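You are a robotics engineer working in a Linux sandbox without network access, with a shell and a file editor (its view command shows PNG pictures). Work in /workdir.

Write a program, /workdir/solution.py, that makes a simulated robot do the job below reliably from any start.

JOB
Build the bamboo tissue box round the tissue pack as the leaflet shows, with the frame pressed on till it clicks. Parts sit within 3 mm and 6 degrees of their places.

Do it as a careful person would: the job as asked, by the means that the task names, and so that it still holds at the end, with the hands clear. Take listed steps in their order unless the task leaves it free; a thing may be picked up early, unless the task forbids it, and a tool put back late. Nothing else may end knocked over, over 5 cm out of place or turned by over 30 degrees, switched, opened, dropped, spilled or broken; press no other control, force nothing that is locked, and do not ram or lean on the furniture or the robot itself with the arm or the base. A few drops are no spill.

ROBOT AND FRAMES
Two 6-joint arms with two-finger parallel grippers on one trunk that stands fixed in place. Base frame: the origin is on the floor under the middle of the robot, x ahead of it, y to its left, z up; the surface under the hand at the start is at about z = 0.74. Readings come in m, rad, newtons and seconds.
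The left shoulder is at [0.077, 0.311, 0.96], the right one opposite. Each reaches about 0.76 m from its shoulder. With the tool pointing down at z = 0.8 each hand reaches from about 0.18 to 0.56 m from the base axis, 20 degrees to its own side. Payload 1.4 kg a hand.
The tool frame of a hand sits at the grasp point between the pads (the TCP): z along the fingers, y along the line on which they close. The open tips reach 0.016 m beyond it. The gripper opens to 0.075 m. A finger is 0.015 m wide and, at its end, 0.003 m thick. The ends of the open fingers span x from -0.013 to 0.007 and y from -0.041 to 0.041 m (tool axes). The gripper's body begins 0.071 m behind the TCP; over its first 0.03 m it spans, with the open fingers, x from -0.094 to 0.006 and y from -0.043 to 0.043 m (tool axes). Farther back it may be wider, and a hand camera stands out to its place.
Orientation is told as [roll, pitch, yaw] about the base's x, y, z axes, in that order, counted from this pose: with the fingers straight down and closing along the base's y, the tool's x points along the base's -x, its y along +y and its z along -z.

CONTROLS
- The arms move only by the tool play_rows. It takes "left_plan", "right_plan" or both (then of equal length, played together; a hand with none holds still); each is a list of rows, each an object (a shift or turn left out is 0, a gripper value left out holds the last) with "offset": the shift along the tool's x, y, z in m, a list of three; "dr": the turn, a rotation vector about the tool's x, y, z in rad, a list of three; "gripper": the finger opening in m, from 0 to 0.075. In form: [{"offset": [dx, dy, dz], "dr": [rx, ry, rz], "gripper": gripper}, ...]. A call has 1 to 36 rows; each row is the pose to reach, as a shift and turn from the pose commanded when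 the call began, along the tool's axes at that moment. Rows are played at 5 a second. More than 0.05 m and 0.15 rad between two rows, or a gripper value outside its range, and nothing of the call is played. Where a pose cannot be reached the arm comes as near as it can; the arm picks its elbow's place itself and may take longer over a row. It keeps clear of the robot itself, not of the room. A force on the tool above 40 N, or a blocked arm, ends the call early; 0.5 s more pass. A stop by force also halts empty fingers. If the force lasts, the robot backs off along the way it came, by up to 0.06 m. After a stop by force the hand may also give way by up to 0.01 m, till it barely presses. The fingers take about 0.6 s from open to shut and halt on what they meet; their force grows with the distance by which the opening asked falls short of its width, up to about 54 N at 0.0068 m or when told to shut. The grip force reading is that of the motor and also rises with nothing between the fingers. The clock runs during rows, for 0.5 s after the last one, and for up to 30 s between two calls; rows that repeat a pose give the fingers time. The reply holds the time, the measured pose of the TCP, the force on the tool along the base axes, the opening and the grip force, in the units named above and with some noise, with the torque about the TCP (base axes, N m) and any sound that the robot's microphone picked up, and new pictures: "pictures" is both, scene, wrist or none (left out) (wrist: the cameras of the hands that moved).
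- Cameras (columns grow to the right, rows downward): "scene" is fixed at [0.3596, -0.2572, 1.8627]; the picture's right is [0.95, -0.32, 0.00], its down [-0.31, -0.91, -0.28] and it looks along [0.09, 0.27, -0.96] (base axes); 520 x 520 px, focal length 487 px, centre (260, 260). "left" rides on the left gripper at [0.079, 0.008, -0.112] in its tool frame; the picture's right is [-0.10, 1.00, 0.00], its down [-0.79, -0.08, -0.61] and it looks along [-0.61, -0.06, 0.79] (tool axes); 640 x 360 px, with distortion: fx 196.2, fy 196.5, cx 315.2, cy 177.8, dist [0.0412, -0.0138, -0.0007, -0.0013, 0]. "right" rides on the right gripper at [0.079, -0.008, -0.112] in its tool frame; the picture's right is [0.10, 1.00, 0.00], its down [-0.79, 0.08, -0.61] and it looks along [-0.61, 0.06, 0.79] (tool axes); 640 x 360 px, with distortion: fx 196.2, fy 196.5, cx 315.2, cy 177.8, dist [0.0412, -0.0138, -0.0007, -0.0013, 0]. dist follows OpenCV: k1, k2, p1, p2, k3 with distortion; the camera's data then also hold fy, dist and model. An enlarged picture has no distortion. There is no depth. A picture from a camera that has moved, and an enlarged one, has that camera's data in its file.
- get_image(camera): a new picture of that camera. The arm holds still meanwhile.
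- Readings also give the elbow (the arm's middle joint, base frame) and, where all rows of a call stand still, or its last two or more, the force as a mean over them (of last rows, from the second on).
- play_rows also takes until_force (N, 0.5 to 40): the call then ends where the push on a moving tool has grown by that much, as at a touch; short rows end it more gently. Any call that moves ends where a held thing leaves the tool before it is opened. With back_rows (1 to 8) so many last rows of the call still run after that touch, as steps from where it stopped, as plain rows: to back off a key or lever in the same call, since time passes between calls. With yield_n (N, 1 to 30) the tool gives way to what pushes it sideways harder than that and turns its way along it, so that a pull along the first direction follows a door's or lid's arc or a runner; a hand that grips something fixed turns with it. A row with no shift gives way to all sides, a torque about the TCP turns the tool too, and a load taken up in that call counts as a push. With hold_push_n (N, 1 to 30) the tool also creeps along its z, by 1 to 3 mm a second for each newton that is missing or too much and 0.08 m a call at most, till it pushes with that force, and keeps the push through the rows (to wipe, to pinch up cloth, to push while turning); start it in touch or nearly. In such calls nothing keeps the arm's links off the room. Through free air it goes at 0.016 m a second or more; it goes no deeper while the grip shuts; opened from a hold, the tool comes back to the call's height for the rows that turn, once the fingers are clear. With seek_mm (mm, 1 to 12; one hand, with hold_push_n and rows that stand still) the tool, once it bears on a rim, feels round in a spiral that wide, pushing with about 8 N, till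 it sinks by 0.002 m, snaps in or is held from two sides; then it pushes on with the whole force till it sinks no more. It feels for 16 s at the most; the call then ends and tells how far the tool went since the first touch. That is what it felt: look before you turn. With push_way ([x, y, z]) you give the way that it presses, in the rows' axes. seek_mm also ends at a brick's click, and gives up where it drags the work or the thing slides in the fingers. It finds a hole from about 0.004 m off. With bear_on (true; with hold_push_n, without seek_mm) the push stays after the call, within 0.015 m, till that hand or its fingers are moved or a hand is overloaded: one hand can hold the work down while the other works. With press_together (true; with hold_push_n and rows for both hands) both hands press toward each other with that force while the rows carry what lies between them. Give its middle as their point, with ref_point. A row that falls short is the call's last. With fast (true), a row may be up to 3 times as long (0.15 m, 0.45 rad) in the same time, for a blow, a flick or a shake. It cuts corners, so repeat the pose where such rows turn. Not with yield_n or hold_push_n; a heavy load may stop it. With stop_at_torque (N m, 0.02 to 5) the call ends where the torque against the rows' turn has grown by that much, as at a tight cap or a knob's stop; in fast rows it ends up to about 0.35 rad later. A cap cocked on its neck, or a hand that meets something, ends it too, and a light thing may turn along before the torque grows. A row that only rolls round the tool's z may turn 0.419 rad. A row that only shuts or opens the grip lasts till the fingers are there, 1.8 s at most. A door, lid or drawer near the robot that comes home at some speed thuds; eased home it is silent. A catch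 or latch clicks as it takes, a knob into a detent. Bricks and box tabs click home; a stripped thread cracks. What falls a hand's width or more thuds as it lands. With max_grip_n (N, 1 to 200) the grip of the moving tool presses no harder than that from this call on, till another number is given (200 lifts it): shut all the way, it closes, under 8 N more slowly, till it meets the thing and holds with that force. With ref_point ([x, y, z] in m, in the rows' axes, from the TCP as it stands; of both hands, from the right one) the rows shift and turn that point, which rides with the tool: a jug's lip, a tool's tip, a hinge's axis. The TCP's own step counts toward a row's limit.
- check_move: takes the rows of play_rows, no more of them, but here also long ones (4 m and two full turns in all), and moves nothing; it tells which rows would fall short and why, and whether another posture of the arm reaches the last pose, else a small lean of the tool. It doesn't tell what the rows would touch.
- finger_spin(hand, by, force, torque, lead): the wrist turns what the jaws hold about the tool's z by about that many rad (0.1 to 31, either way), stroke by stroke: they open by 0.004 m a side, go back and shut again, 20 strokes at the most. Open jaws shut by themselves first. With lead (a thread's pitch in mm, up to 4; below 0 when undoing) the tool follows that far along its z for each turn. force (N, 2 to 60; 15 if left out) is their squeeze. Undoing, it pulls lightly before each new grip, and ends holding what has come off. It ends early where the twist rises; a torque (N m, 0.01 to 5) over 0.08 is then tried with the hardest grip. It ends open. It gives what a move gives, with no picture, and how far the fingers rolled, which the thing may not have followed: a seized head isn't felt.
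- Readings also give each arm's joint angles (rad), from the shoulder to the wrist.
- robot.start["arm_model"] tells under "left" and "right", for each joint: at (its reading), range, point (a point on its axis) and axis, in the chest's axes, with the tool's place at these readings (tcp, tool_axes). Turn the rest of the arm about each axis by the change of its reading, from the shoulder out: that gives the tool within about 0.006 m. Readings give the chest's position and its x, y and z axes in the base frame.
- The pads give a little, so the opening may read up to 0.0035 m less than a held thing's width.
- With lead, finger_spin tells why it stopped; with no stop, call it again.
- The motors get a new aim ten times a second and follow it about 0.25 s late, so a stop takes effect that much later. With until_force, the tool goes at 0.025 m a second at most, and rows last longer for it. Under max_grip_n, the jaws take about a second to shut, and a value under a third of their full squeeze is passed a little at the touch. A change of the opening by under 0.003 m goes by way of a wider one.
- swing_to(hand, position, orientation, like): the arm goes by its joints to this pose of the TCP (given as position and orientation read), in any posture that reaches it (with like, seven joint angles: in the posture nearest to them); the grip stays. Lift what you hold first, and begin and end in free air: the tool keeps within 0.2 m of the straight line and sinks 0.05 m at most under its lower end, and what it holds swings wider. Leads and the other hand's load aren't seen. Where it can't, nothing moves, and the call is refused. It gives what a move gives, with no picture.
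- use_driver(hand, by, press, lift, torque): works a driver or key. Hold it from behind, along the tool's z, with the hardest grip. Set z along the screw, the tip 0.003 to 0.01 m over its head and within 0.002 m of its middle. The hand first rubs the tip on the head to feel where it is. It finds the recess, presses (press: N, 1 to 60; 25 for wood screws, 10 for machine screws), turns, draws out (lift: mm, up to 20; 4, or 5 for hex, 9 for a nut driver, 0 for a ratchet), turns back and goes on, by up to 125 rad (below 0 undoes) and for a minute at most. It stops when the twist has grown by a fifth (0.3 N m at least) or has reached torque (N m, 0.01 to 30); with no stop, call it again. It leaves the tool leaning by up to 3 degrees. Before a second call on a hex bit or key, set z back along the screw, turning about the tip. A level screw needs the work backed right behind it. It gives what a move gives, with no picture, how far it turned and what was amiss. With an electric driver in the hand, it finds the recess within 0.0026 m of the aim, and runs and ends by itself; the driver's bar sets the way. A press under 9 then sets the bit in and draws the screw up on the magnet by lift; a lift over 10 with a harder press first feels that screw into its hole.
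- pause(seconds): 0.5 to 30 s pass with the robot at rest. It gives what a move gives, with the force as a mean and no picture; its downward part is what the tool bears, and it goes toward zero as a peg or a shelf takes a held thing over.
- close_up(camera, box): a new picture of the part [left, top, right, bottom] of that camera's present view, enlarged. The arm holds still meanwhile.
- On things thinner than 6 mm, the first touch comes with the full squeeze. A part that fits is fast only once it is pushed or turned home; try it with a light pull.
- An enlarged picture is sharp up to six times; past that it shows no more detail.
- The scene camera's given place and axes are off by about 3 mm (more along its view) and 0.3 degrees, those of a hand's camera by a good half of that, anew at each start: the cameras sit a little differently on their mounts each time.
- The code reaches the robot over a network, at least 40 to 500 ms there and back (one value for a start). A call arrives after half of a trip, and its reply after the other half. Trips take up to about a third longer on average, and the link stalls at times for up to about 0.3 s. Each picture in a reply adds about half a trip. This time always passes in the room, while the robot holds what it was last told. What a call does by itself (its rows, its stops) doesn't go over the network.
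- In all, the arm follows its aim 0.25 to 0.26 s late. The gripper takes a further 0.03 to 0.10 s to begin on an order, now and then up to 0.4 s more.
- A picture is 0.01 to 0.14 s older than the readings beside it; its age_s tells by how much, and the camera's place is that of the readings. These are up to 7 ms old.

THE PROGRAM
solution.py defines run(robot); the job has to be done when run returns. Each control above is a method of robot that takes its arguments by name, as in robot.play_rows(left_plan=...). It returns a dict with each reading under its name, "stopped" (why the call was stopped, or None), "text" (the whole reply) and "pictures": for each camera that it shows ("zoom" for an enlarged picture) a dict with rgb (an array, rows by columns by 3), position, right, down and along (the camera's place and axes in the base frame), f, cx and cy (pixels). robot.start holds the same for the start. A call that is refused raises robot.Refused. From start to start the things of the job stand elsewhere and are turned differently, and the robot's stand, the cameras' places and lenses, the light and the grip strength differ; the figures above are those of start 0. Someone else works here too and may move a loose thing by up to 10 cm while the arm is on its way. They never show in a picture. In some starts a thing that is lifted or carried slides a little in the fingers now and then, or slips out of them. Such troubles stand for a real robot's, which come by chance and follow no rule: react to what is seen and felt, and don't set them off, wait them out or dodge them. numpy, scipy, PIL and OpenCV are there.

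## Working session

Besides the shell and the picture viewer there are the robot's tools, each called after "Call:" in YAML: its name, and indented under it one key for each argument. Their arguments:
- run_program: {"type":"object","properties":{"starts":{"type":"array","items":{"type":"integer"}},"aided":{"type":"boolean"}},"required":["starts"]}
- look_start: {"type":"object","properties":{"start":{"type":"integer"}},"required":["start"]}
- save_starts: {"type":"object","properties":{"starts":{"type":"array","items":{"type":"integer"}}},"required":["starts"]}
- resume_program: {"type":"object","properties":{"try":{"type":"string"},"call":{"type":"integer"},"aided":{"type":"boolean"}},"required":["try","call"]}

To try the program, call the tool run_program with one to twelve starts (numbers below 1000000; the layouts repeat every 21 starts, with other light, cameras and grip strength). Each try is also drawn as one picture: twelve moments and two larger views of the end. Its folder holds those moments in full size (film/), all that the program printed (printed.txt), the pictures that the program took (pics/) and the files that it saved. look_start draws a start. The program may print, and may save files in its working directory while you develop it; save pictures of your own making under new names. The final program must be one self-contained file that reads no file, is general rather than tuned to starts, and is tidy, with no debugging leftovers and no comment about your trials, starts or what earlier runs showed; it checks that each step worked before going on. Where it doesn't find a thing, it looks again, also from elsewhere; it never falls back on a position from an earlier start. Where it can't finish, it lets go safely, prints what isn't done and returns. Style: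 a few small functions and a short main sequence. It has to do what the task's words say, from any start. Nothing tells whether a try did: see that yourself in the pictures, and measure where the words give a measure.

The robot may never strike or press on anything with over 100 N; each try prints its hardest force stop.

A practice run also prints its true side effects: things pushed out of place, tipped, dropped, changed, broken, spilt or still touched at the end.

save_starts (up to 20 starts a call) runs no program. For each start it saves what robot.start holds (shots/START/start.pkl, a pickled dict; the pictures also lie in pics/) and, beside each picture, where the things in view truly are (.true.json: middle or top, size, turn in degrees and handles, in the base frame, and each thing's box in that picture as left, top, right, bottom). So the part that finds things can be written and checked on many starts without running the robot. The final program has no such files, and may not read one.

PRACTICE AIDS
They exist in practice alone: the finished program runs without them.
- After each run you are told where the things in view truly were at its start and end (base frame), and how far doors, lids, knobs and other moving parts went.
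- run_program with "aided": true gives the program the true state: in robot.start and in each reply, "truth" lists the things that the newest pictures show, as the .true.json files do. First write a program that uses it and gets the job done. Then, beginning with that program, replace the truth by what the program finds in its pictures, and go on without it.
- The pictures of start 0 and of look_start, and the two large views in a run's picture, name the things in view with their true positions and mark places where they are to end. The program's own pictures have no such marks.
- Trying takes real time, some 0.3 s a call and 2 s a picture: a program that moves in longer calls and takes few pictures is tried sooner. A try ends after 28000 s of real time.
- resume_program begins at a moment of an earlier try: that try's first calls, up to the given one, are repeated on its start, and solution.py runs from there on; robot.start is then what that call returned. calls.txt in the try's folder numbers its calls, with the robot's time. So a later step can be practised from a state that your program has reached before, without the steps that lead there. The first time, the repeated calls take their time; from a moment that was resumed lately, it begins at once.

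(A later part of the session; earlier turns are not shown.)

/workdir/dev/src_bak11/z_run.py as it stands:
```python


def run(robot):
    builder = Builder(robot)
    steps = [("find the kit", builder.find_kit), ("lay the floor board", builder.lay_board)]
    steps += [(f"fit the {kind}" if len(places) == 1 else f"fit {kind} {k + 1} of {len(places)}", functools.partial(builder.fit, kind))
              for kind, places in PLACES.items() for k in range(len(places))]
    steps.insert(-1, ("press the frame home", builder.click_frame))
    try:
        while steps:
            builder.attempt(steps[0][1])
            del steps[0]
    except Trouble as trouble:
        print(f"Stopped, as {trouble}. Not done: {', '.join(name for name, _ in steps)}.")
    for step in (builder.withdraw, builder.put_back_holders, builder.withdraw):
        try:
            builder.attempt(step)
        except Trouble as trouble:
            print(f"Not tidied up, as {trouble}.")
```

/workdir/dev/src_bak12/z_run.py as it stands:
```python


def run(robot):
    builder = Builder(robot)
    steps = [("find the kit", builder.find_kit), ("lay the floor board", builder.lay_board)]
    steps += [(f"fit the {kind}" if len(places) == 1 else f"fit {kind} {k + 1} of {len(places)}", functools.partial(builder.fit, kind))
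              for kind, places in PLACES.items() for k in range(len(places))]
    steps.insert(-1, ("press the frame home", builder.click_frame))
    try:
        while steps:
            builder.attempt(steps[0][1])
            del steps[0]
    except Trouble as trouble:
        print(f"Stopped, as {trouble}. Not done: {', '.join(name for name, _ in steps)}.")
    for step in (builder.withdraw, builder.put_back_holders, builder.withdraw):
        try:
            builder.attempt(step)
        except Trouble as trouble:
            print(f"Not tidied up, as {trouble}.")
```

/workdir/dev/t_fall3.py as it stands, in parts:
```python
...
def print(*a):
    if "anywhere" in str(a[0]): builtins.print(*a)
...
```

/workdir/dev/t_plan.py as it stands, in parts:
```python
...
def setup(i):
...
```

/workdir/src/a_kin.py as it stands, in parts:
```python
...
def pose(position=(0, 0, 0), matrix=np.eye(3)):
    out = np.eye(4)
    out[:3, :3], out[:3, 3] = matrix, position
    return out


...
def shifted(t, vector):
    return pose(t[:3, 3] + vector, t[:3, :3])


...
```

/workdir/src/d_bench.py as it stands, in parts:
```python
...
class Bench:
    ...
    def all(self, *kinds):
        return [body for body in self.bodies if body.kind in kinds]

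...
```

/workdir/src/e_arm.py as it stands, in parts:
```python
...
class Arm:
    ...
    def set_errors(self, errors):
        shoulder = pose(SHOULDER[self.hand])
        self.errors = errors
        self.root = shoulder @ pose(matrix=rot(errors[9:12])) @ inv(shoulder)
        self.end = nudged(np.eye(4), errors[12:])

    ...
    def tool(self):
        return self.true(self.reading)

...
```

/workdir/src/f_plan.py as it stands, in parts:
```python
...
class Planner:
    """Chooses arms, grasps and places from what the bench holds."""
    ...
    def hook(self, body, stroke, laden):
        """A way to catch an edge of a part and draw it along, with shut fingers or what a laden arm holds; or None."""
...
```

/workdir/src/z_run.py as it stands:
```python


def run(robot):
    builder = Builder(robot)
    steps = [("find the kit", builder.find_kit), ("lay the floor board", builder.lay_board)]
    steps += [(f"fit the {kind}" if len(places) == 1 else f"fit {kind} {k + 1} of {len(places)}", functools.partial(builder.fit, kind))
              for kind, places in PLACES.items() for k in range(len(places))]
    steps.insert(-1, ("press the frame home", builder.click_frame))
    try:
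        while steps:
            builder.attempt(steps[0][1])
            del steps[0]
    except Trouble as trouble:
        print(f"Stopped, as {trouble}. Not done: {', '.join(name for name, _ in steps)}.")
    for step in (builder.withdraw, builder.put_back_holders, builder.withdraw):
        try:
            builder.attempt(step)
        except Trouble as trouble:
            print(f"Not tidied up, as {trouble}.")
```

```bash
cd /workdir && ls shots/1 shots/1/pics; cat dev/mockall.sh; cat dev/pulls.py; cat src/d_bench.py
```

```text
shots/1:
pics
start.pkl

shots/1/pics:
000_left.json
000_left.png
000_left.true.json
000_right.json
000_right.png
000_right.true.json
000_scene.json
000_scene.png
000_scene.true.json
export OMP_NUM_THREADS=1 OPENBLAS_NUM_THREADS=1; cd /workdir
python3 dev/mock.py 0 1 2 3 4 5 6 7 8 > /tmp/m1.txt & python3 dev/mock.py 9 10 11 12 13 14 15 16 17 18 19 209 > /tmp/m2.txt; wait; cat /tmp/m1.txt /tmp/m2.txt | sed 's/post ([^|]*| //g; s/post-[^|]*| //g; s/TOW rack right \[[^]]*\]/T/g; s/\.[0-9][0-9][0-9]//g; s/  */ /g' | cut -c1-360
import glob,re,sys
rows=[]
for f in sorted(glob.glob('runs/02[56]_*/out.txt')+glob.glob('runs/0[3-9]*/out.txt')):
    L=[l for l in open(f).read().split('\n') if not l.startswith(('    #','   wide'))]
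    for i,l in enumerate(L):
        if l.startswith('PULL'):
            for j in range(i+1,min(i+8,len(L))):
                if L[j].startswith('TROUBLE'): break
                if L[j].startswith('   at') and L[j+1].startswith('  look'):
                    m=re.search(r'\| (\w+) ([\d.]+)/\d+ \[([^\]]*)\]',L[j+1]); v=[float(x) for x in m[3].split()]
                    s=int(f.split('start')[1].split('/')[0])
                    rows.append((m[1],s%21,f[5:8],re.sub(r' +',' ',re.sub(r'\.\d*(?=[ \]].*\])','',l[5:])),m[2],round(v[0]),round(v[1]),round(v[5]),'T' if L[j+2].startswith('TROUBLE') else ''));break
for r in sorted(rows):
    if abs(r[5])+abs(r[6])>14 or r[8] or abs(r[7])>12: print(*r)
import collections; print(collections.Counter(r[0] for r in rows))


# ---------------------------------------------------------------- what lies where on the table

NEAR_CORNER, FAR_CORNER = np.array([0.1, -0.76]), np.array([0.96, 0.76])
CELL = 0.002
GRID = tuple(((FAR_CORNER - NEAR_CORNER) / CELL).round().astype(int))
SLACK = {"post": (0.3, 0.3, 0, 5, 5, 25), "short": (1.5, 0.5, 0, 20, 0, 5), "long": (1.5, 0.5, 0, 20, 0, 5)}
FALLEN = (7, 7, 7, 80, 80, 80)
PANELS = ("short", "long")
LOOSE = ("frame", "lid", "stand", "rack", "board", "plate", "pack")
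Match = namedtuple("Match", "support pose notches")


class Trouble(Exception):
    """A step did not go as planned."""


def cells(points):
    return np.clip(((points[..., :2] - NEAR_CORNER) / CELL).round().astype(int), 0, np.array(GRID) - 1)


def paint(image, indices, value):
    cv2.fillConvexPoly(image, cv2.convexHull(indices[:, ::-1].astype(np.int32)), value)


def grown(image, width):
    size = 2 * round(width / CELL) + 1
    return cv2.dilate(image, cv2.getStructuringElement(cv2.MORPH_ELLIPSE, (size, size)))


def slack(body):
    """How far a body may lie from where it was last seen: shifts and turns along its own axes."""
    return np.array(FALLEN if body.fallen else SLACK.get(body.kind, (1.2, 1.2, 0, 0, 0, 12))) / 1000


def levelled(at, height=TABLE):
    return flat(*at[:2, 3], height, yaw_of(at))


def as_packed(kind, at):
    """A thing as it comes with the kit, with the parts that stand in it."""
    body = Body(kind, at)
    if kind == "stand":
        return [body] + [Body("post", at @ flat(x / 1000, 0, 0.018), body) for x in STAND_PLACES]
    if kind == "rack":
        kinds = ("short", "short", "long", "long")
        return [body] + [Body(k, at @ flat(0, y / 1000, 0.006), body) for k, y in zip(kinds, RACK_PLACES)]
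    return [body]


def moved_to(group, at):
    motion = at @ inv(group[0].pose)
    return [Body(body.kind, motion @ body.pose) for body in group]


def shadow(view, points):
    """Where the camera sees these points against the table."""
    eye = view.camera[:3, 3]
    return eye + (points - eye) * (TABLE - eye[2]) / (points[:, 2:] - eye[2])


def plan_view(view):
    """The picture's colours, laid out on the table's grid."""
    spots = np.dstack([*(np.indices(GRID) * CELL + NEAR_CORNER[:, None, None]), np.full(GRID, TABLE)])
    pixels = view.project(spots)
    return sample(view.colours, pixels) * view.inside(pixels, 0)[..., None].astype(np.float32)


def likely_poses(view, colours, group, count=3):
    """The poses at which the group's silhouette best matches the plan view."""
    start, half = group[0].pose, 80
    contrast = np.maximum(colours[..., WOOD], colours[..., WHITE] * (len(group) > 1)) - colours[..., GREEN]
    if group[0].shape.colour == WHITE:
        contrast = colours[..., WHITE] - colours[..., GREEN]
    found = []
    for yaw in np.arange(-12, 12) * math.pi / 24:
        at = pose(start[:3, 3], rot(Z * yaw) @ start[:3, :3])
        inner = np.zeros((2 * half + 1,) * 2, np.float32)
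        for body in moved_to(group, at):
            for solid in body.solids():
                paint(inner, ((shadow(view, solid) - at[:3, 3])[:, :2] / CELL).round() + half, 1)
        rim = grown(inner, 0.008) - inner
        score = cv2.filter2D(contrast, -1, inner / inner.sum() - rim / rim.sum(), borderType=cv2.BORDER_CONSTANT)
        for _ in range(count):
            cell = np.array(np.unravel_index(score.argmax(), GRID))
            found.append((score.max(), pose((*(cell * CELL + NEAR_CORNER), at[2, 3]), at[:3, :3])))
            cv2.circle(score, (int(cell[1]), int(cell[0])), 25, -9, -1)
    best = []
    for score, at in sorted(found, key=lambda pair: -pair[0]):
        if score > 0.6 and len(best) < count and all(norm(at[:3, 3] - other[:3, 3]) > 0.04 for other in best):
            best.append(at)
    return best


def box_round(pixels, size, least, aspect=1.0):
    """A part of a picture that holds these pixels, to be enlarged."""
    low, high = np.clip(pixels.min(axis=0), 0, size), np.clip(pixels.max(axis=0), 0, size)
    extent = np.minimum(max(least, *((high - low) * (1, aspect))) / np.array([1, aspect]), size)
    corner = np.clip((low + high - extent) / 2, 0, size - extent)
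    return [int(v) for v in (*corner, *(corner + extent))]


def fit_group(view, group, others, shift, turn):
    """Fits a thing and what stands in it to a picture; gives the share of its edges found, and its parts' poses."""
    middle = pose(group[0].pose[:3, 3])
    scale = Freedom(group, middle, np.r_[0.006 * (middle - view.camera)[:3, 3], 0, 0, 0][:, None])
    whole = Freedom(group, middle, (shift, shift, 0, 0, 0, turn))
    fit = Fit(view, group + others, [scale, whole] + [Freedom([body], body.pose, slack(body)) for body in group[1:]])
    return fit.support(*group), [inv(fit.motions()[0]) @ fit.pose_of(body) for body in group]


class Relief:
    """The heights of some bodies over the table's grid, with a narrow and with a wide margin round them."""

    def __init__(self, bodies):
        heights = np.full(GRID, TABLE, np.float32)
        for solid in sorted((solid for body in bodies for solid in body.solids()), key=lambda s: s[:, 2].max()):
            paint(heights, cells(solid), float(solid[:, 2].max()))
        self.narrow, self.wide = grown(heights, 0.002), grown(heights, 0.008) + 0.005

    def clears(self, points, wide=False):
        rows, columns = cells(points).T
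        return bool((points[:, 2] > (self.wide if wide else self.narrow)[rows, columns]).all())


class Overhead:
    """The fixed camera."""

    def __init__(self, robot):
        self.robot, self.view, self.first = robot, None, None

    def overview(self):
        self.view = View(self.robot.get_image(camera="scene")["pictures"]["scene"])
        self.first = self.first or self.view
        return self.view

    def changes(self, view):
        """For each pixel of a close-up, whether anything has changed about there since the first picture."""
        change = cv2.dilate(ramp(norm(self.view.tint - self.first.tint, axis=2), 0.12, 0.25), np.ones((5, 5)))
        pixels = np.indices(view.size[::-1])[::-1].reshape(2, -1).T
        return sample(change, self.view.project(view.camera[:3, 3] + view.rays(pixels)).reshape(*view.size[::-1], 2))

    def picture(self, points):
        pixels = self.view.project(points)
        box = box_round(np.vstack([pixels - 8, pixels + 8]), self.view.size, max(88, 0.2 * self.view.f))
        return View(self.robot.close_up(camera="scene", box=box)["pictures"]["zoom"])


class Bench:
    """The things on the table, as last seen."""

    def __init__(self):
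        self.bodies = []

    def all(self, *kinds):
        return [body for body in self.bodies if body.kind in kinds]

    def group(self, body):
        return [body] + [other for other in self.bodies if other.base is body]

    def without(self, *bodies):
        return [body for body in self.bodies if body not in bodies]

    def shift(self, body, at):
        motion = at @ inv(body.pose)
        for member in self.group(body):
            member.pose = motion @ member.pose

    def drop(self, body):
        """Takes a part to have fallen straight down on what lies under it."""
        body.pose, body.base, body.fallen = landed(body.kind, body.pose, Z, self.without(body)), None, True

    def rest(self, body, sight):
        """Moves a fallen part along the line of sight to where it would rest, if it was seen about there."""
        at = landed(body.kind, body.pose, sight, self.without(body))
        if np.abs(Body(body.kind, at).points() - body.points()).max() < 0.0045:
            body.pose, body.fallen = at, at[2, 3] > TABLE + 0.001 or not upright(at)

    def search(self, camera, view, colours, group):
        """Looks for a group all over the table; gives the close-up in which it was found, or None."""
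        others, known, kind, trials = self.without(*group), group[0] in self.bodies, group[0].kind, []
        quarters, halves = (0, 1) if kind in ("rack", "board") else (0,), (0, 2) if kind == "rack" and not known else (0,)
        skips = (0, -0.055, 0.055) if kind == "stand" else (0,)
        for at in likely_poses(view, colours, moved_to(group, levelled(group[0].pose))):
            trials += [fit_group(view, moved_to(group, turned(at, k) @ pose(X * skip)), others, 0.006, 0.08) for k in quarters for skip in skips]
            if max(support for support, _ in trials) > 0.8:
                break
        for rough, (at, *_) in sorted(trials, key=lambda trial: -trial[0])[:2]:
            near = camera.picture(np.vstack([body.points() for body in moved_to(group, at)]))
            fits = [fit_group(near, moved_to(group, turned(at, k)), others, 0.003, 0.04) for k in halves]
            support, poses = max(fits, key=lambda trial: trial[0])
            print("search", kind, np.round([t[0] for t in trials], 2), np.round([t[0] for t in fits], 2))  # DEBUG
            if support + max(0, rough - 0.8) > 0.68:
                for body, at in zip(group, [guessed.pose for guessed in moved_to(group, poses[0])] if known else poses):
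                    body.pose = at
                return near
        return None

    def survey(self, camera, kinds):
        """Finds those of these things that are not yet known or have been moved; gives the kinds still missing."""
        view = camera.overview()
        colours, sought, missing = plan_view(view), [], []
        blank_out(view, colours, [body for body in self.bodies if (body.base or body).kind not in kinds and body.pose[2, 3] < TABLE + 0.02])
        for kind in kinds:
            known = self.all(kind)
            if not known:
                sought.append(as_packed(kind, flat(0.5, 0, TABLE)))
            else:
                group = self.group(known[0])
                support, poses = fit_group(view, group, self.without(*group), 0.003, 0.03)
                print("still", kind, round(support, 2), mm(gap_between(poses[0], group[0].pose)))  # DEBUG
                if support > (0.75 if len(group) == 1 else 0.6) and norm(gap_between(poses[0], group[0].pose)[:3]) < 0.005:
                    blank_out(view, colours, group)
                else:
                    sought.append(group)
        for group in sought:
            near = self.search(camera, view, colours, group)
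            if near is None:
                missing.append(group[0].kind)
                continue
            blank_out(view, colours, group)
            if group[0] not in self.bodies:
                self.bodies += group
                for post in [body for body in group if body.kind == "post"]:
                    post.pose = find_grooves(near, post, self.without(post)).pose
        return missing


def blank_out(view, colours, bodies):
    for body in bodies:
        for solid in body.solids():
            paint(colours, cells(shadow(view, solid)), (0, 0, 0, 1))


def fit_alone(view, body, at, others):
    """Fits a part to a picture from this pose; for a post it also tells how well the notches in its ends were found."""
    guess = Body(body.kind, at)
    fit = Fit(view, [guess] + others, [Freedom([guess], at, slack(body))])
    x, y, z = np.abs(apply(inv(at), fit.rest) * 1000 - Z * 37.5).T
    notches = (np.minimum(x, y) < 2.8) & (np.abs(z - 37.5) < 0.1)
    return Match(fit.support(guess), fit.pose_of(guess), fit.support(guess, among=notches))


def find_grooves(view, post, others, trust=0.0):
    """The best match of all the ways in which a post can face; the way assumed so far starts with this much trust."""
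    best = []
    for end in [post.pose] if upright(post.pose) else [post.pose, post.pose @ pose(Z * 0.075, rot(X * math.pi))]:
        matches = [fit_alone(view, post, turned(end, quarter), others) for quarter in range(4)]
        print("grooves", np.round([m.support for m in matches], 2), np.round([m.notches for m in matches], 2))  # DEBUG
        best.append(max(matches, key=lambda match: match.support / 2 + match.notches + trust * (match is matches[0])))
    return max(best, key=lambda match: match.support)


# ---------------------------------------------------------------- parts that have fallen


def landed(kind, at, way, others):
    """Where a part lies once it has come down along this line on its nearest face, far enough to be borne under its middle."""
    axes, box, heights = np.vstack([at[:3, :3].T, -at[:3, :3].T]), hull_points(kind), Relief(others).narrow
    lean = np.cross(axes[axes[:, 2].argmax()], Z)
    level = rot(lean * math.asin(norm(lean)) / (norm(lean) + 1e-9)) @ at[:3, :3]
    at = pose(apply(at, box.mean(axis=0)) - level @ box.mean(axis=0), level)
    levels = apply(at, box)[:, 2]
    underside = box[levels < levels.min() + 1e-4]
    for height in np.linspace(TABLE + 0.12, TABLE, 121):
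        trial = shifted(at, way / way[2] * (height - levels.min()))
        borne = underside[heights[tuple(cells(apply(trial, underside)).T)] > height - 0.0005]
        if len(borne) and (np.abs(borne.mean(axis=0) - underside.mean(axis=0)) < np.ptp(underside, axis=0) / 4 + 1e-6).all():
            break
    return trial


def askew(post, holes):
    """Poses in which a post may have come to stand at the nearest of these holes: on its rim, or leaning in it."""
    hole = min(holes, key=lambda at: norm(gap_between(at, post.pose) / FALLEN))
    ways = [rot(Z * k * math.pi / 4) @ X for k in range(8)]
    stances = ((0.006, 0.01, 0), (0.013, 0.01, 0), (0, 0.002, 0.2))
    return [hole @ pose(way * out + Z * up, rot(way * lean)) for way in ways for out, up, lean in stances]


def aligned(view, bodies):
    """Corrects a picture's camera by the bodies in it; gives copies of them, moved to where it shows them."""
    groups = [[body] + [other for other in bodies if other.base is body] for body in bodies if not body.base]
    freedoms = [Freedom(group, group[0].pose, (0.0015, 0.0015, 0, 0, 0, 0.015)) for group in groups]
    fit = Fit(view, bodies, [Freedom(bodies, np.eye(4), (0.005, 0.005, 0.008, 0, 0, 0))] + freedoms)
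    back = inv(fit.motions()[0])
    view.camera = back @ view.camera
    return [Body(body.kind, back @ fit.pose_of(body)) for body in bodies]


def new_edges(view, changes, bodies, colour):
    """The sharp edges of a colour that are new in a picture and not due to the bodies, as cosine and sine of their doubled angle."""
    down, right = np.gradient(view.tint, axis=(0, 1))
    edges = ((right + 1j * down) ** 2).sum(axis=2)
    sharp = ramp(cv2.morphologyEx(np.abs(edges) ** 0.5, cv2.MORPH_TOPHAT, np.ones((7, 7))), 0.015, 0.08)
    edges *= changes * sharp * cv2.dilate(view.colours[..., colour], np.ones((3, 3))) / (np.abs(edges) + 1e-9)
    edges = np.dstack([edges.real, edges.imag])
    for pixel in view.project(Outline(view, bodies).points):
        cv2.circle(edges, pixel.round().astype(int), 3, (0, 0), -1)
    return edges


def new_patches(view, bodies, kind):
    """How much each pixel's colour speaks for a part of this kind besides the bodies; posts are redder than the other wood."""
    colour, due = SHAPES[kind].colour, np.zeros(view.size[::-1], np.uint8)
    for solid in (solid for body in bodies if body.shape.colour == colour for solid in body.solids()):
        paint(due, view.project(solid).round()[:, ::-1], 1)
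    red = np.clip(12 * (view.tint[..., 0] - view.tint[..., 1] - 0.45), -0.5, 0.5) * (kind == "post")
    return view.colours[..., colour] * np.where(due, 1 + red, 1.6) - 1


def templates(view, body):
    """The edges and the patch that a body adds to a picture of half size, about the pixel of its middle."""
    outline, middle = Outline(view, [body]), view.project(body.points().mean(axis=0))
    half = int(np.abs(view.project(body.points()) - middle).max() / 2) + 2
    edges, patch = np.zeros((2 * half + 1,) * 2, np.complex64), np.zeros((2 * half + 1,) * 2, np.float32)
    offsets = ((view.project(outline.points) - middle) / 2).round().astype(int) + half
    np.add.at(edges, tuple(offsets.T[::-1]), (outline.normals @ (1, 1j)) ** 2 * outline.weights)
    for solid in body.solids():
        paint(patch, ((view.project(solid) - middle) / 2).round()[:, ::-1] + half, 1)
    return edges.real, edges.imag, patch * float(outline.weights.sum() / patch.sum() / 2)


def likely_falls(camera, kind, centre, others):
    """For each way in which a part may be turned, how well it explains a picture of this place at best, and in which pose."""
    view = camera.picture(centre + 0.24 * np.array([X, -X, Y, -Y]))
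    changes, others = camera.changes(view), aligned(view, others)
    images = cv2.split(cv2.pyrDown(np.dstack([new_edges(view, changes, others, SHAPES[kind].colour), new_patches(view, others, kind)])))
    eye, middle = view.camera[:3, 3], np.vstack(SHAPES[kind].corners).mean(axis=0)
    for lean, yaw in itertools.product((0, math.pi / 2) if kind == "post" else (0,), np.arange(48) * math.pi / 48):
        turn = rot(Z * yaw) @ rot(X * lean)
        spot = centre + Z * (turn @ middle)[2]
        kernels = templates(view, Body(kind, pose(spot - turn @ middle, turn)))
        score = sum(cv2.filter2D(image, -1, kernel, borderType=cv2.BORDER_CONSTANT) for image, kernel in zip(images, kernels))
        _, peak, _, pixel = cv2.minMaxLoc(score)
        ray = view.rays(2 * np.array([pixel]))[0]
        yield peak, pose(eye + ray * (spot[2] - eye[2]) / ray[2] - turn @ middle, turn)


def find_at(camera, body, poses, others):
    """Tells whether a fallen part lies at one of these poses, and if so puts it there."""
    view = camera.picture(np.vstack([Body(body.kind, at).points() for at in poses]))
    others = aligned(view, others)
    fits = [(fit_alone(view, body, at, others), at) for at in poses]
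    print("   find_at", body.kind, [(round(float(m.support), 2), round(float(norm((m.pose - at)[:3, 3]) * 1000))) for m, at in fits])  # DEBUG
    fits = [(match.support, at) for match, at in fits if match.support > 0.75 and norm((match.pose - at)[:2, 3]) < 0.01]
    if fits:
        body.pose = max(fits, key=lambda fit: fit[0])[1]
    return bool(fits)


def examine(camera, kind, at, others):
    """Looks closely at a likely pose of a fallen part; gives the share of its own edges found, and where it then lies."""
    view = camera.picture(Body(kind, at).points())
    others, sight = aligned(view, others), apply(at, hull_points(kind)).mean(axis=0) - view.camera[:3, 3]
    guess, quarters = Body(kind, at, fallen=True), (0, 0.33, 0.67) if kind == "post" and upright(at) else (0,)
    matches = [fit_alone(view, guess, landed(kind, turned(at, quarter), sight, others), others) for quarter in quarters]
    guess.pose = max(matches, key=lambda match: match.support).pose
    if kind == "post":
        guess.pose = find_grooves(view, guess, others).pose
    fit = Fit(view, [guess] + others, [Freedom([guess], guess.pose, slack(guess) / 4)])
    own = KDTree(view.project(Outline(view, others).points)).query(fit.pixels(fit.amount))[0] > 5
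    print("   anywhere", kind, round(fit.support(guess), 2), round(fit.support(guess, among=own), 2), guess.pose[:3, 3] * 1000, upright(guess.pose))  # DEBUG
    return fit.support(guess, among=own), landed(kind, fit.pose_of(guess), sight, others)


def find_anywhere(camera, body, others):
    """Looks all over the table for a fallen part, and closely at the likeliest places; tells whether it was found."""
    matches, tried, best = [], [], 0.64
    for x, y in [body.pose[:2, 3], *itertools.product((0.36, 0.66), (-0.36, 0, 0.36))]:
        matches += likely_falls(camera, body.kind, np.array([x, y, TABLE + 0.015]), others)
    matches = [(peak / (0.3 + norm((at - body.pose)[:2, 3])), at) for peak, at in matches if at[0, 3] < 0.81]
    for _, at in sorted(matches, key=lambda match: -match[0]):
        if len(tried) < 6 and best < 0.85 and all(norm(gap_between(at, other) / (0.02, 0.02, 1, 1, 1, 1.6)) > 1 for other in tried):
            tried.append(at)
            support, at = examine(camera, body.kind, at, others)
            if support > best:
                best, body.pose = support, at
    return best > 0.64
```

View /workdir/shots/1/pics/000_scene.png

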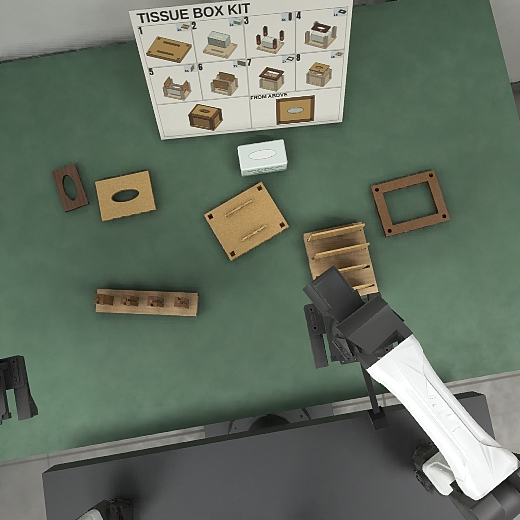

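```bash
cd /workdir && cat dev/lib.py | head -60; cat src/b_shapes.py | sed -n 1,224p
```

```text
import sys,json,pickle,glob,time,os
sys.path[:0]=['/workdir']
from util import *
for _f in sorted(glob.glob('/workdir/src/[a-y]_*.py')): exec(compile(open(_f).read(),_f,'exec'))
np.set_printoptions(precision=3,suppress=True,linewidth=170)
def loadpic(p):
    c=json.load(open(p.replace('.png','.json'))); c={k:(np.array(v) if isinstance(v,list) else v) for k,v in c.items()}
    c['rgb']=np.array(Image.open(p).convert('RGB'))
    if 'dist' in c:
        K=np.array([[c['f'],0,c['cx']-.5],[0,c['fy'],c['cy']-.5],[0,0,1]]);K2=K.copy();K2[1,1]=c['f']
        c['rgb']=cv2.undistort(c['rgb'],K,c['dist'],None,K2)
    return c
def draw(fit,s=2,prior=False):
    im=cv2.resize(fit.view.rgb,None,fx=s,fy=s,interpolation=cv2.INTER_CUBIC)
    if len(fit.rest)==0: return im
    if prior:
        for p in fit.pixels(fit.amount*0): cv2.circle(im,tuple(((p+.5)*s-.5).round().astype(int)),1,(255,255,0),-1)
    for p,f in zip(fit.pixels(fit.amount),fit.found):
        cv2.circle(im,tuple((((p+.5)*s-.5)*16).round().astype(int)),14,(0,0,255) if f>.5 else (255,0,0),-1,cv2.LINE_AA,4)
    return im
KIND={'floor board':'board','grooved post':'post','short panel':'short','long panel':'long','tissue pack':'pack','press plate':'plate','slotted lid':'lid','box frame':'frame','post stand':'stand','panel rack':'rack'}
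def truebodies(th,postyaw=0):
    o=[]
    for t in th:
        if t['name'] not in KIND: continue
        k=KIND[t['name']]; z=t['foot_top_z'][0]+(.01 if k=='post' else 0)
        o.append(Body(k,flat(*t['centre'][:2],z,math.radians(t['yaw']+(postyaw if k=='post' else 0)))))
    return o
def truth(i): return json.load(open(f'/workdir/shots/{i}/pics/000_scene.true.json'))['things']


# ---------------------------------------------------------------- shapes of the kit (drawn in mm)

TABLE = 0.74
GREEN, WOOD, WHITE, GREY, BEYOND = range(5)


def rectangle(length, width, x=0.0, y=0.0):
    return np.array([(1, -1), (1, 1), (-1, 1), (-1, -1)]) * (length / 2, width / 2) + (x, y)


def chamfered(length, width, cut):
    return np.array([corner - np.sign(corner) * step for k, corner in enumerate(rectangle(length, width))
                     for step in ((cut, 0), (0, cut))[::(-1) ** k]])


def oval(length, width, x=0.0, y=0.0, sides=24):
    angles = np.arange(sides) * 2 * math.pi / sides
    return np.c_[np.cos(angles) * length / 2 + x, np.sin(angles) * width / 2 + y]


class Shape:
    """Points along the edges of a part, for finding it, and convex solids, for what it hides or hits."""

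    def __init__(self, colour=WOOD):
        self.colour, self.solids, self.corners = colour, [], []
        self.edges = np.zeros((0, 14))

    def edge(self, start, end, face, other, smooth=False):
        start, end = np.array(start) / 1000, np.array(end) / 1000
        length = norm(end - start)
        count = max(1, round(length / (0.002 if length < 0.03 else 0.004)))
        points = start + np.outer((np.arange(count) + 0.5) / count, end - start)
        rest = np.r_[(end - start) / length, face, other, length / count, smooth]
        self.edges = np.vstack([self.edges, np.c_[points, np.tile(rest, (count, 1))]])
        return self

    def prism(self, outline, low, high, hole=False, top=True, foot=True, upright=True):
        after = np.roll(outline, -1, axis=0)
        along = after - outline
        normals = np.c_[along[:, 1], -along[:, 0], np.zeros(len(along))] / norm(along, axis=1)[:, None]
        normals = -normals if hole else normals
        for a, b, normal, before in zip(outline, after, normals, np.roll(normals, 1, axis=0)):
            if top:
                self.edge((*a, high), (*b, high), normal, Z)
            if foot:
                self.edge((*a, low), (*b, low), normal, normal if hole else -Z)
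            if upright and not hole:
                self.edge((*a, low), (*a, high), normal, before, smooth=normal @ before > 0.8)
        return self

    def hull(self, points):
        points = np.array(points) / 1000
        self.solids.append(np.unique(ConvexHull(points).equations.round(6), axis=0))
        self.corners.append(points)
        return self

    def solid(self, outline, low, high):
        return self.hull([(*p, z) for p in outline for z in (low, high)])

    def block(self, outline, low, high, **edges):
        return self.prism(outline, low, high, **edges).solid(outline, low, high)

    def ring(self, outer, inner, low, high):
        """Solids round an opening, both outlines having the same number of corners."""
        for k in range(len(outer)):
            self.solid([outer[k - 1], outer[k], inner[k], inner[k - 1]], low, high)
        return self


CORNERS = np.array([(-64, -49), (64, -49), (64, 49), (-64, 49)])
STAND_PLACES, RACK_PLACES = (-82.5, -27.5, 27.5, 82.5), (-63, -21, 21, 63)


def make_board():
    shape = Shape().block(rectangle(150, 120), 0, 16)
    for x, y in CORNERS:
        shape.prism(rectangle(10.7, 10.7, x, y), 6, 16, hole=True, foot=False)
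    for y in (-33, 33):
        shape.block(rectangle(70, 6, 0, y), 16, 22, foot=False)
    return shape


def make_post():
    """Origin under the shoulder; the grooves face +x and +y."""
    outline = np.array([(-10, -10), (10, -10), (10, -2.7), (5, -2.7), (5, 2.7), (10, 2.7), (10, 10), (2.7, 10),
                        (2.7, 5), (-2.7, 5), (-2.7, 10), (-10, 10)])
    shape = Shape().prism(outline, 0, 75, upright=False).block(rectangle(20, 20), 0, 75, top=False, foot=False)
    for side in (-2.7, 2.7):
        shape.edge((10, side, 0), (10, side, 75), X, X).edge((side, 10, 0), (side, 10, 75), Y, Y)
    shape.block(rectangle(10, 10), -8.7, 0, top=False).block(rectangle(7.4, 7.4), -10, -8.7, top=False, upright=False)
    shape.prism(oval(8, 8, sides=12), 75, 81.5, foot=False).solid(oval(8, 8, sides=6), 75, 81.5)
    return shape.block(oval(5, 5, sides=8), 81.5, 83, foot=False, upright=False)


def make_stand():
    shape = Shape().block(rectangle(220, 50), 0, 18)
    for x in STAND_PLACES:
        shape.prism(rectangle(10.6, 10.6, x), 8, 18, hole=True, foot=False)
    return shape


def make_rack():
    shape = Shape().block(rectangle(132, 160), 0, 20)
    for y in RACK_PLACES:
        shape.prism(rectangle(122, 5.6, 0, y), 6, 20, hole=True, foot=False)
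    return shape


def make_slotted(length, width, low, high, slot):
    shape = Shape().prism(rectangle(length, width), low, high).prism(oval(*slot), 0, high, hole=True)
    outer = np.array([(1, 0), (1, 1), (0, 1), (-1, 1), (-1, 0), (-1, -1), (0, -1), (1, -1)]) * (length / 2, width / 2)
    return shape.ring(outer, oval(*slot, sides=8) * 1.05, low, high)


def make_pack():
    """It is rounded and green along its foot, so only its white silhouette and the oval on top are looked for."""
    shape, waist, top = Shape(WHITE), chamfered(103, 57.4, 2), chamfered(99, 53.4, 2)
    along = np.roll(waist, -1, axis=0) - waist
    normals = np.c_[along[:, 1], -along[:, 0], np.zeros(8)] / norm(along, axis=1)[:, None]
    for k in range(8):
        (a, b), (c, d), normal = waist[[k - 1, k]], top[[k - 1, k]], normals[k - 1]
        shape.edge((*c, 50), (*d, 50), Z, normal + Z, True).edge((*a, 48), (*b, 48), normal, normal + Z, True)
        shape.edge((*b, 2), (*b, 48), normal, normals[k], True)
        if abs(normal[0]) > 0.9:
            shape.edge((*a, 2), (*b, 2), normal, -Z, True)
    shape.prism(oval(62.4, 20.9), 50, 50, hole=True, foot=False)
    return shape.hull([(*p, z) for outline, z in ((top, 0), (waist, 2), (waist, 48), (top, 50)) for p in outline])


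def make_panel(length):
    """Drawn flat and stood up. Seen edge-on, only the short edges at its corners place it, so they count fivefold."""
    outline = chamfered(length, 74, 1.5) + (0, 37)
    shape = Shape().prism(outline, -2, 2, upright=False)
    for x, y in np.repeat(outline, 5, axis=0):
        slant, on_end = np.sign([x, y - 37, 0]), abs(x) == length / 2
        shape.edge((x, y, -1.5), (x, y, 1.5), slant, slant * (X if on_end else Y), smooth=not on_end)
    shape.edges = shape.edges[:, [0, 2, 1, 3, 5, 4, 6, 8, 7, 9, 11, 10, 12, 13]]
    return shape.hull([(x, y, z) for x, z in outline for y in (-2, 2)])


def make_frame():
    outer, inner = rectangle(150, 120), rectangle(108, 78)
    shape = Shape().prism(outer, 0, 12).prism(inner, 0, 12, hole=True).ring(outer, inner, 0, 12)
    for x, y in CORNERS:
        shape.prism(oval(9.7, 9.7, x, y, 12), 0, 12, hole=True, foot=False)
    return shape


SHAPES = {
    "board": make_board(), "post": make_post(), "stand": make_stand(), "rack": make_rack(), "frame": make_frame(),
    "short": make_panel(87), "long": make_panel(117), "pack": make_pack(),
    "plate": make_slotted(100, 56, 0, 10, (64, 28)), "lid": make_slotted(122, 92, 6, 14, (64, 28)),
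}


TIP = 0.0156
FINGER = ((14.2, -5, 2.8), (-4, -20.6, 6), (-12, -31, 9), (-36, -62, 21), (-47, -96, 25), (-75, -96, 25))


def make_finger(side):
    """From the finger's sections: how far along the tool, where its back edge lies, and how thick it is."""
    shape = Shape(GREY)
    for pair in zip(FINGER, FINGER[1:]):
        shape.hull([(x, side * y, z) for z, back, thick in pair for x in (6.5, back) for y in (4 * (z < -30), thick)])
    (tip, back, thick), (root, wide, thicker) = FINGER[:2]
    rim = np.array([(wide, 0, root), (back, 0, tip), (6.5, 0, tip), (6.5, thick, tip), (6.5, thicker, root)]) * (1, side, 1)
    for start, end in zip(rim, rim[1:]):
        shape.edge(start, end, X, -Z)
    return shape


FINGERS = {side: make_finger(side) for side in (-1, 1)}
PALM = Shape(GREY).solid(rectangle(104, 88, -44), -88, -56).solid(oval(60, 60, -44, sides=8), -200, -88)


class Body:
    """A part at a pose; its base is the part that it stands in or on. One that has fallen may lie askew."""

    def __init__(self, kind, at, base=None, shape=None, fallen=False):
        self.kind, self.pose, self.base, self.shape, self.fallen = kind, at, base, shape or SHAPES[kind], fallen

    def solids(self):
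        return [apply(self.pose, corners) for corners in self.shape.corners]

    def points(self):
        return np.vstack(self.solids())


def gripper(tool, gap):
    fingers = [Body("finger", tool @ pose(Y * side * gap / 2), shape=FINGERS[side]) for side in (-1, 1)]
    return fingers + [Body("palm", tool, shape=PALM)]


def lattice(low, high, spacing):
    """Points on the faces of a box."""
    axes = [np.linspace(a, b, math.ceil((b - a) / spacing) + 1) for a, b in zip(low, high)]
    points = np.array(list(itertools.product(*axes)))
    return points[((points == low) | (points == high)).any(axis=1)] / 1000


@functools.cache
def hull_points(kind):
    """Points all over the box round a part."""
    corners = np.vstack(SHAPES[kind].corners) * 1000
    return lattice(np.minimum(corners.min(axis=0), 0), corners.max(axis=0), 9)


def make_blade():
    heights, backs, thicknesses = np.array(FINGER[::-1]).T
    levels = (TIP * 1000, 8, 2, -4, -10, -16, -23, -30, -36, -42, -47, -58)
    return np.vstack([lattice((np.interp(z, heights, backs), 0, z), (6.5, np.interp(z, heights, thicknesses), z), 8) for z in levels])


BLADE = make_blade()
HOUSING = np.vstack([lattice((-95, -43, -110), (7, 43, -68), 15), lattice((-74, -30, -190), (-14, 30, -125), 15),
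                     lattice((-5, -10, -128), (74, 10, -116), 15), lattice((74, -20, -132), (98, 20, -108), 15)])
LINK = 0.04 * np.array([(0, 0, -1)] + [(0.8 * math.cos(a), 0.8 * math.sin(a), -0.6) for a in np.arange(8) * math.pi / 4])


def blades(gap):
    """Points on the two fingers, in the tool's frame."""
    return np.vstack([(BLADE + Y * gap / 2) * (1, side, 1) for side in (-1, 1)])
```

```bash
cd /workdir && export OMP_NUM_THREADS=1 OPENBLAS_NUM_THREADS=1 && cat > /tmp/t1.py <<'E'
__name__='x'
exec(open('dev/t_plan.py').read())
b,arms=setup(1); P=Planner(b,arms)
b.all('board')[0].pose=P.site
pack=b.all('pack')[0]; p0=pack.pose.copy(); print(p0)
for p in (-8,-6,-4,-2,0):
    for a in arms:
        e=np.zeros(18); e[3]=math.radians(p); e[6]=.23*e[3]; a.set_errors(e)
    s=f'pitch {p}: '
    for dy in (0,-.02,-.04,-.06,-.08,-.1,-.13,-.16,-.2):
        pack.pose=shifted(p0,Y*dy)
        r=[P.hook(pack,w*0.045,None) for w in (-X,-Y)]
        s+=f' [{dy}: '+' '.join('-' if h is None else f'{math.acos(-h.tool[2,2]):.2f}' for h in r)+']'
    print(s)
E
python3 /tmp/t1.py; grep -n "look" runs/038_start316/out.txt | sed -n 28,34p | cut -c1-330; cat build.sh; ls src dev
```

```text
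[[ 0.017 -1.     0.     0.737]
 [ 1.     0.017  0.    -0.093]
 [ 0.     0.     1.     0.74 ]
 [ 0.     0.     0.     1.   ]]
pitch -8:  [0: - -] [-0.02: - -] [-0.04: - -] [-0.06: - -] [-0.08: - 1.10] [-0.1: - 1.02] [-0.13: - 0.92] [-0.16: - 0.92] [-0.2: - 0.92]
pitch -6:  [0: - -] [-0.02: - -] [-0.04: - 1.10] [-0.06: - 0.92] [-0.08: - 0.92] [-0.1: - 0.92] [-0.13: - 0.80] [-0.16: - 0.80] [-0.2: - 0.80]
pitch -4:  [0: - 1.10] [-0.02: - 0.92] [-0.04: - 0.92] [-0.06: - 0.92] [-0.08: - 0.80] [-0.1: - 0.80] [-0.13: - 0.80] [-0.16: - 0.80] [-0.2: - 0.80]
pitch -2:  [0: - 0.92] [-0.02: - 0.80] [-0.04: - 0.80] [-0.06: - 0.80] [-0.08: - 0.80] [-0.1: 1.02 0.80] [-0.13: 1.02 0.80] [-0.16: 1.02 0.80] [-0.2: 1.02 0.60]
pitch 0:  [0: - 0.80] [-0.02: 1.02 0.80] [-0.04: 1.02 0.80] [-0.06: 0.92 0.80] [-0.08: 0.92 0.80] [-0.1: 0.92 0.60] [-0.13: 0.92 0.60] [-0.16: 0.92 0.75] [-0.2: 0.92 0.75]
154:  look028 l tool [-0.1 -0.1  0.3 -0.1  0.1 -0. ] | board 0.96/187 [ 0.5  0.1  0.  -0.  -0.   0.1]
162:  look029 r tool [-1.7  1.8 -1.4  0.2 -0.2  0.1] | pack 0.96/55 [ 0.6 -0.4  0.   0.  -0.  -0.1]
164:  look030 r tool [ 0.9 -0.8 -2.6 -0.2 -0.4 -0.1] | pack 0.92/64 [-0.7  0.1  0.  -0.   0.  -0.1]
171:  look031 r tool [-0.8 -0.1 -1.5 -0.2  0.3  0.1] | pack 0.75/57 [35.9  1.3 -0.  -0.  -0.  -5.8]
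176:  look032 r tool [ 0.1  1.7 -0.5  0.2  0.3  0. ] | pack 0.96/56 [-0.1 -0.9 -0.   0.   0.   0.1]
178:  look033 r tool [-0.5  0.7  0.9 -0.2 -0.   0. ] | pack 0.95/75 [ 0.4 -0.4 -0.   0.   0.   0.1]
185:  look034 r tool [-0.2  0.1 -0.3 -0.   0.2  0.1] | pack 0.34/61 [ 12.9  -4.1   0.   -0.    0.  -18.9]
#!/bin/bash
# usage: build.sh [experiment]
cd /workdir; cat src/[a-y]_*.py ${1:-src/z_run.py} dev/dbg.py > solution.py; python3 -m py_compile solution.py
dev:
b1.py
b2.py
b3.py
cal1.pkl
cal1.py
cal2.py
cal3.py
cal4.py
cal5.py
cal6.py
cal7.py
col.py
dbg.py
dims.py
e1.py
e10.py
e11.py
e12.py
e13.py
e14.py
e15.py
e16.py
e17.py
e18.py
e19.py
e2.py
e3.py
e4.py
e5.py
e6.py
e7.py
e8.py
e9.py
ends.json
fallen.py
fing.py
fing2.py
fing3.py
fing4.py
gripgeo.py
inhand.py
keep
layouts.py
lib.py
lint.py
margins.py
mock.py
mockall.sh
mont.py
pulls.py
reach.py
rec.py
rec.sh
rec2.py
replay.py
s_panel.py
show.sh
solution_034.py
src_bak10
src_bak11
src_bak12
src_bak8
src_bak9
sub.py
sum.sh
t_arm.py
t_bias.py
t_col.py
t_ends.py
t_ends2.py
t_ends3.py
t_ends4.py
t_ends5.py
t_fall2.py
t_fall3.py
t_fall4.py
t_fall5.py
t_fall6.py
t_fallen.py
t_far.py
t_fit.py
t_gro.py
t_gro2.py
t_gro3.py
t_gro4.py
t_kin.py
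t_lean.py
t_lid.py
t_lying.py
t_ov.py
t_pack.py
t_pack2.py
t_panel.py
t_plan.py
t_site.py
t_slid.py
t_surv.py
t_tow.py
tab.py
tries.py
v_cls.py
v_corner.py
v_pfit.py
v_strip.py

src:
a_kin.py
b_shapes.py
c_vision.py
d_bench.py
e_arm.py
f_plan.py
g_steps.py
h_build.py
z_run.py
```

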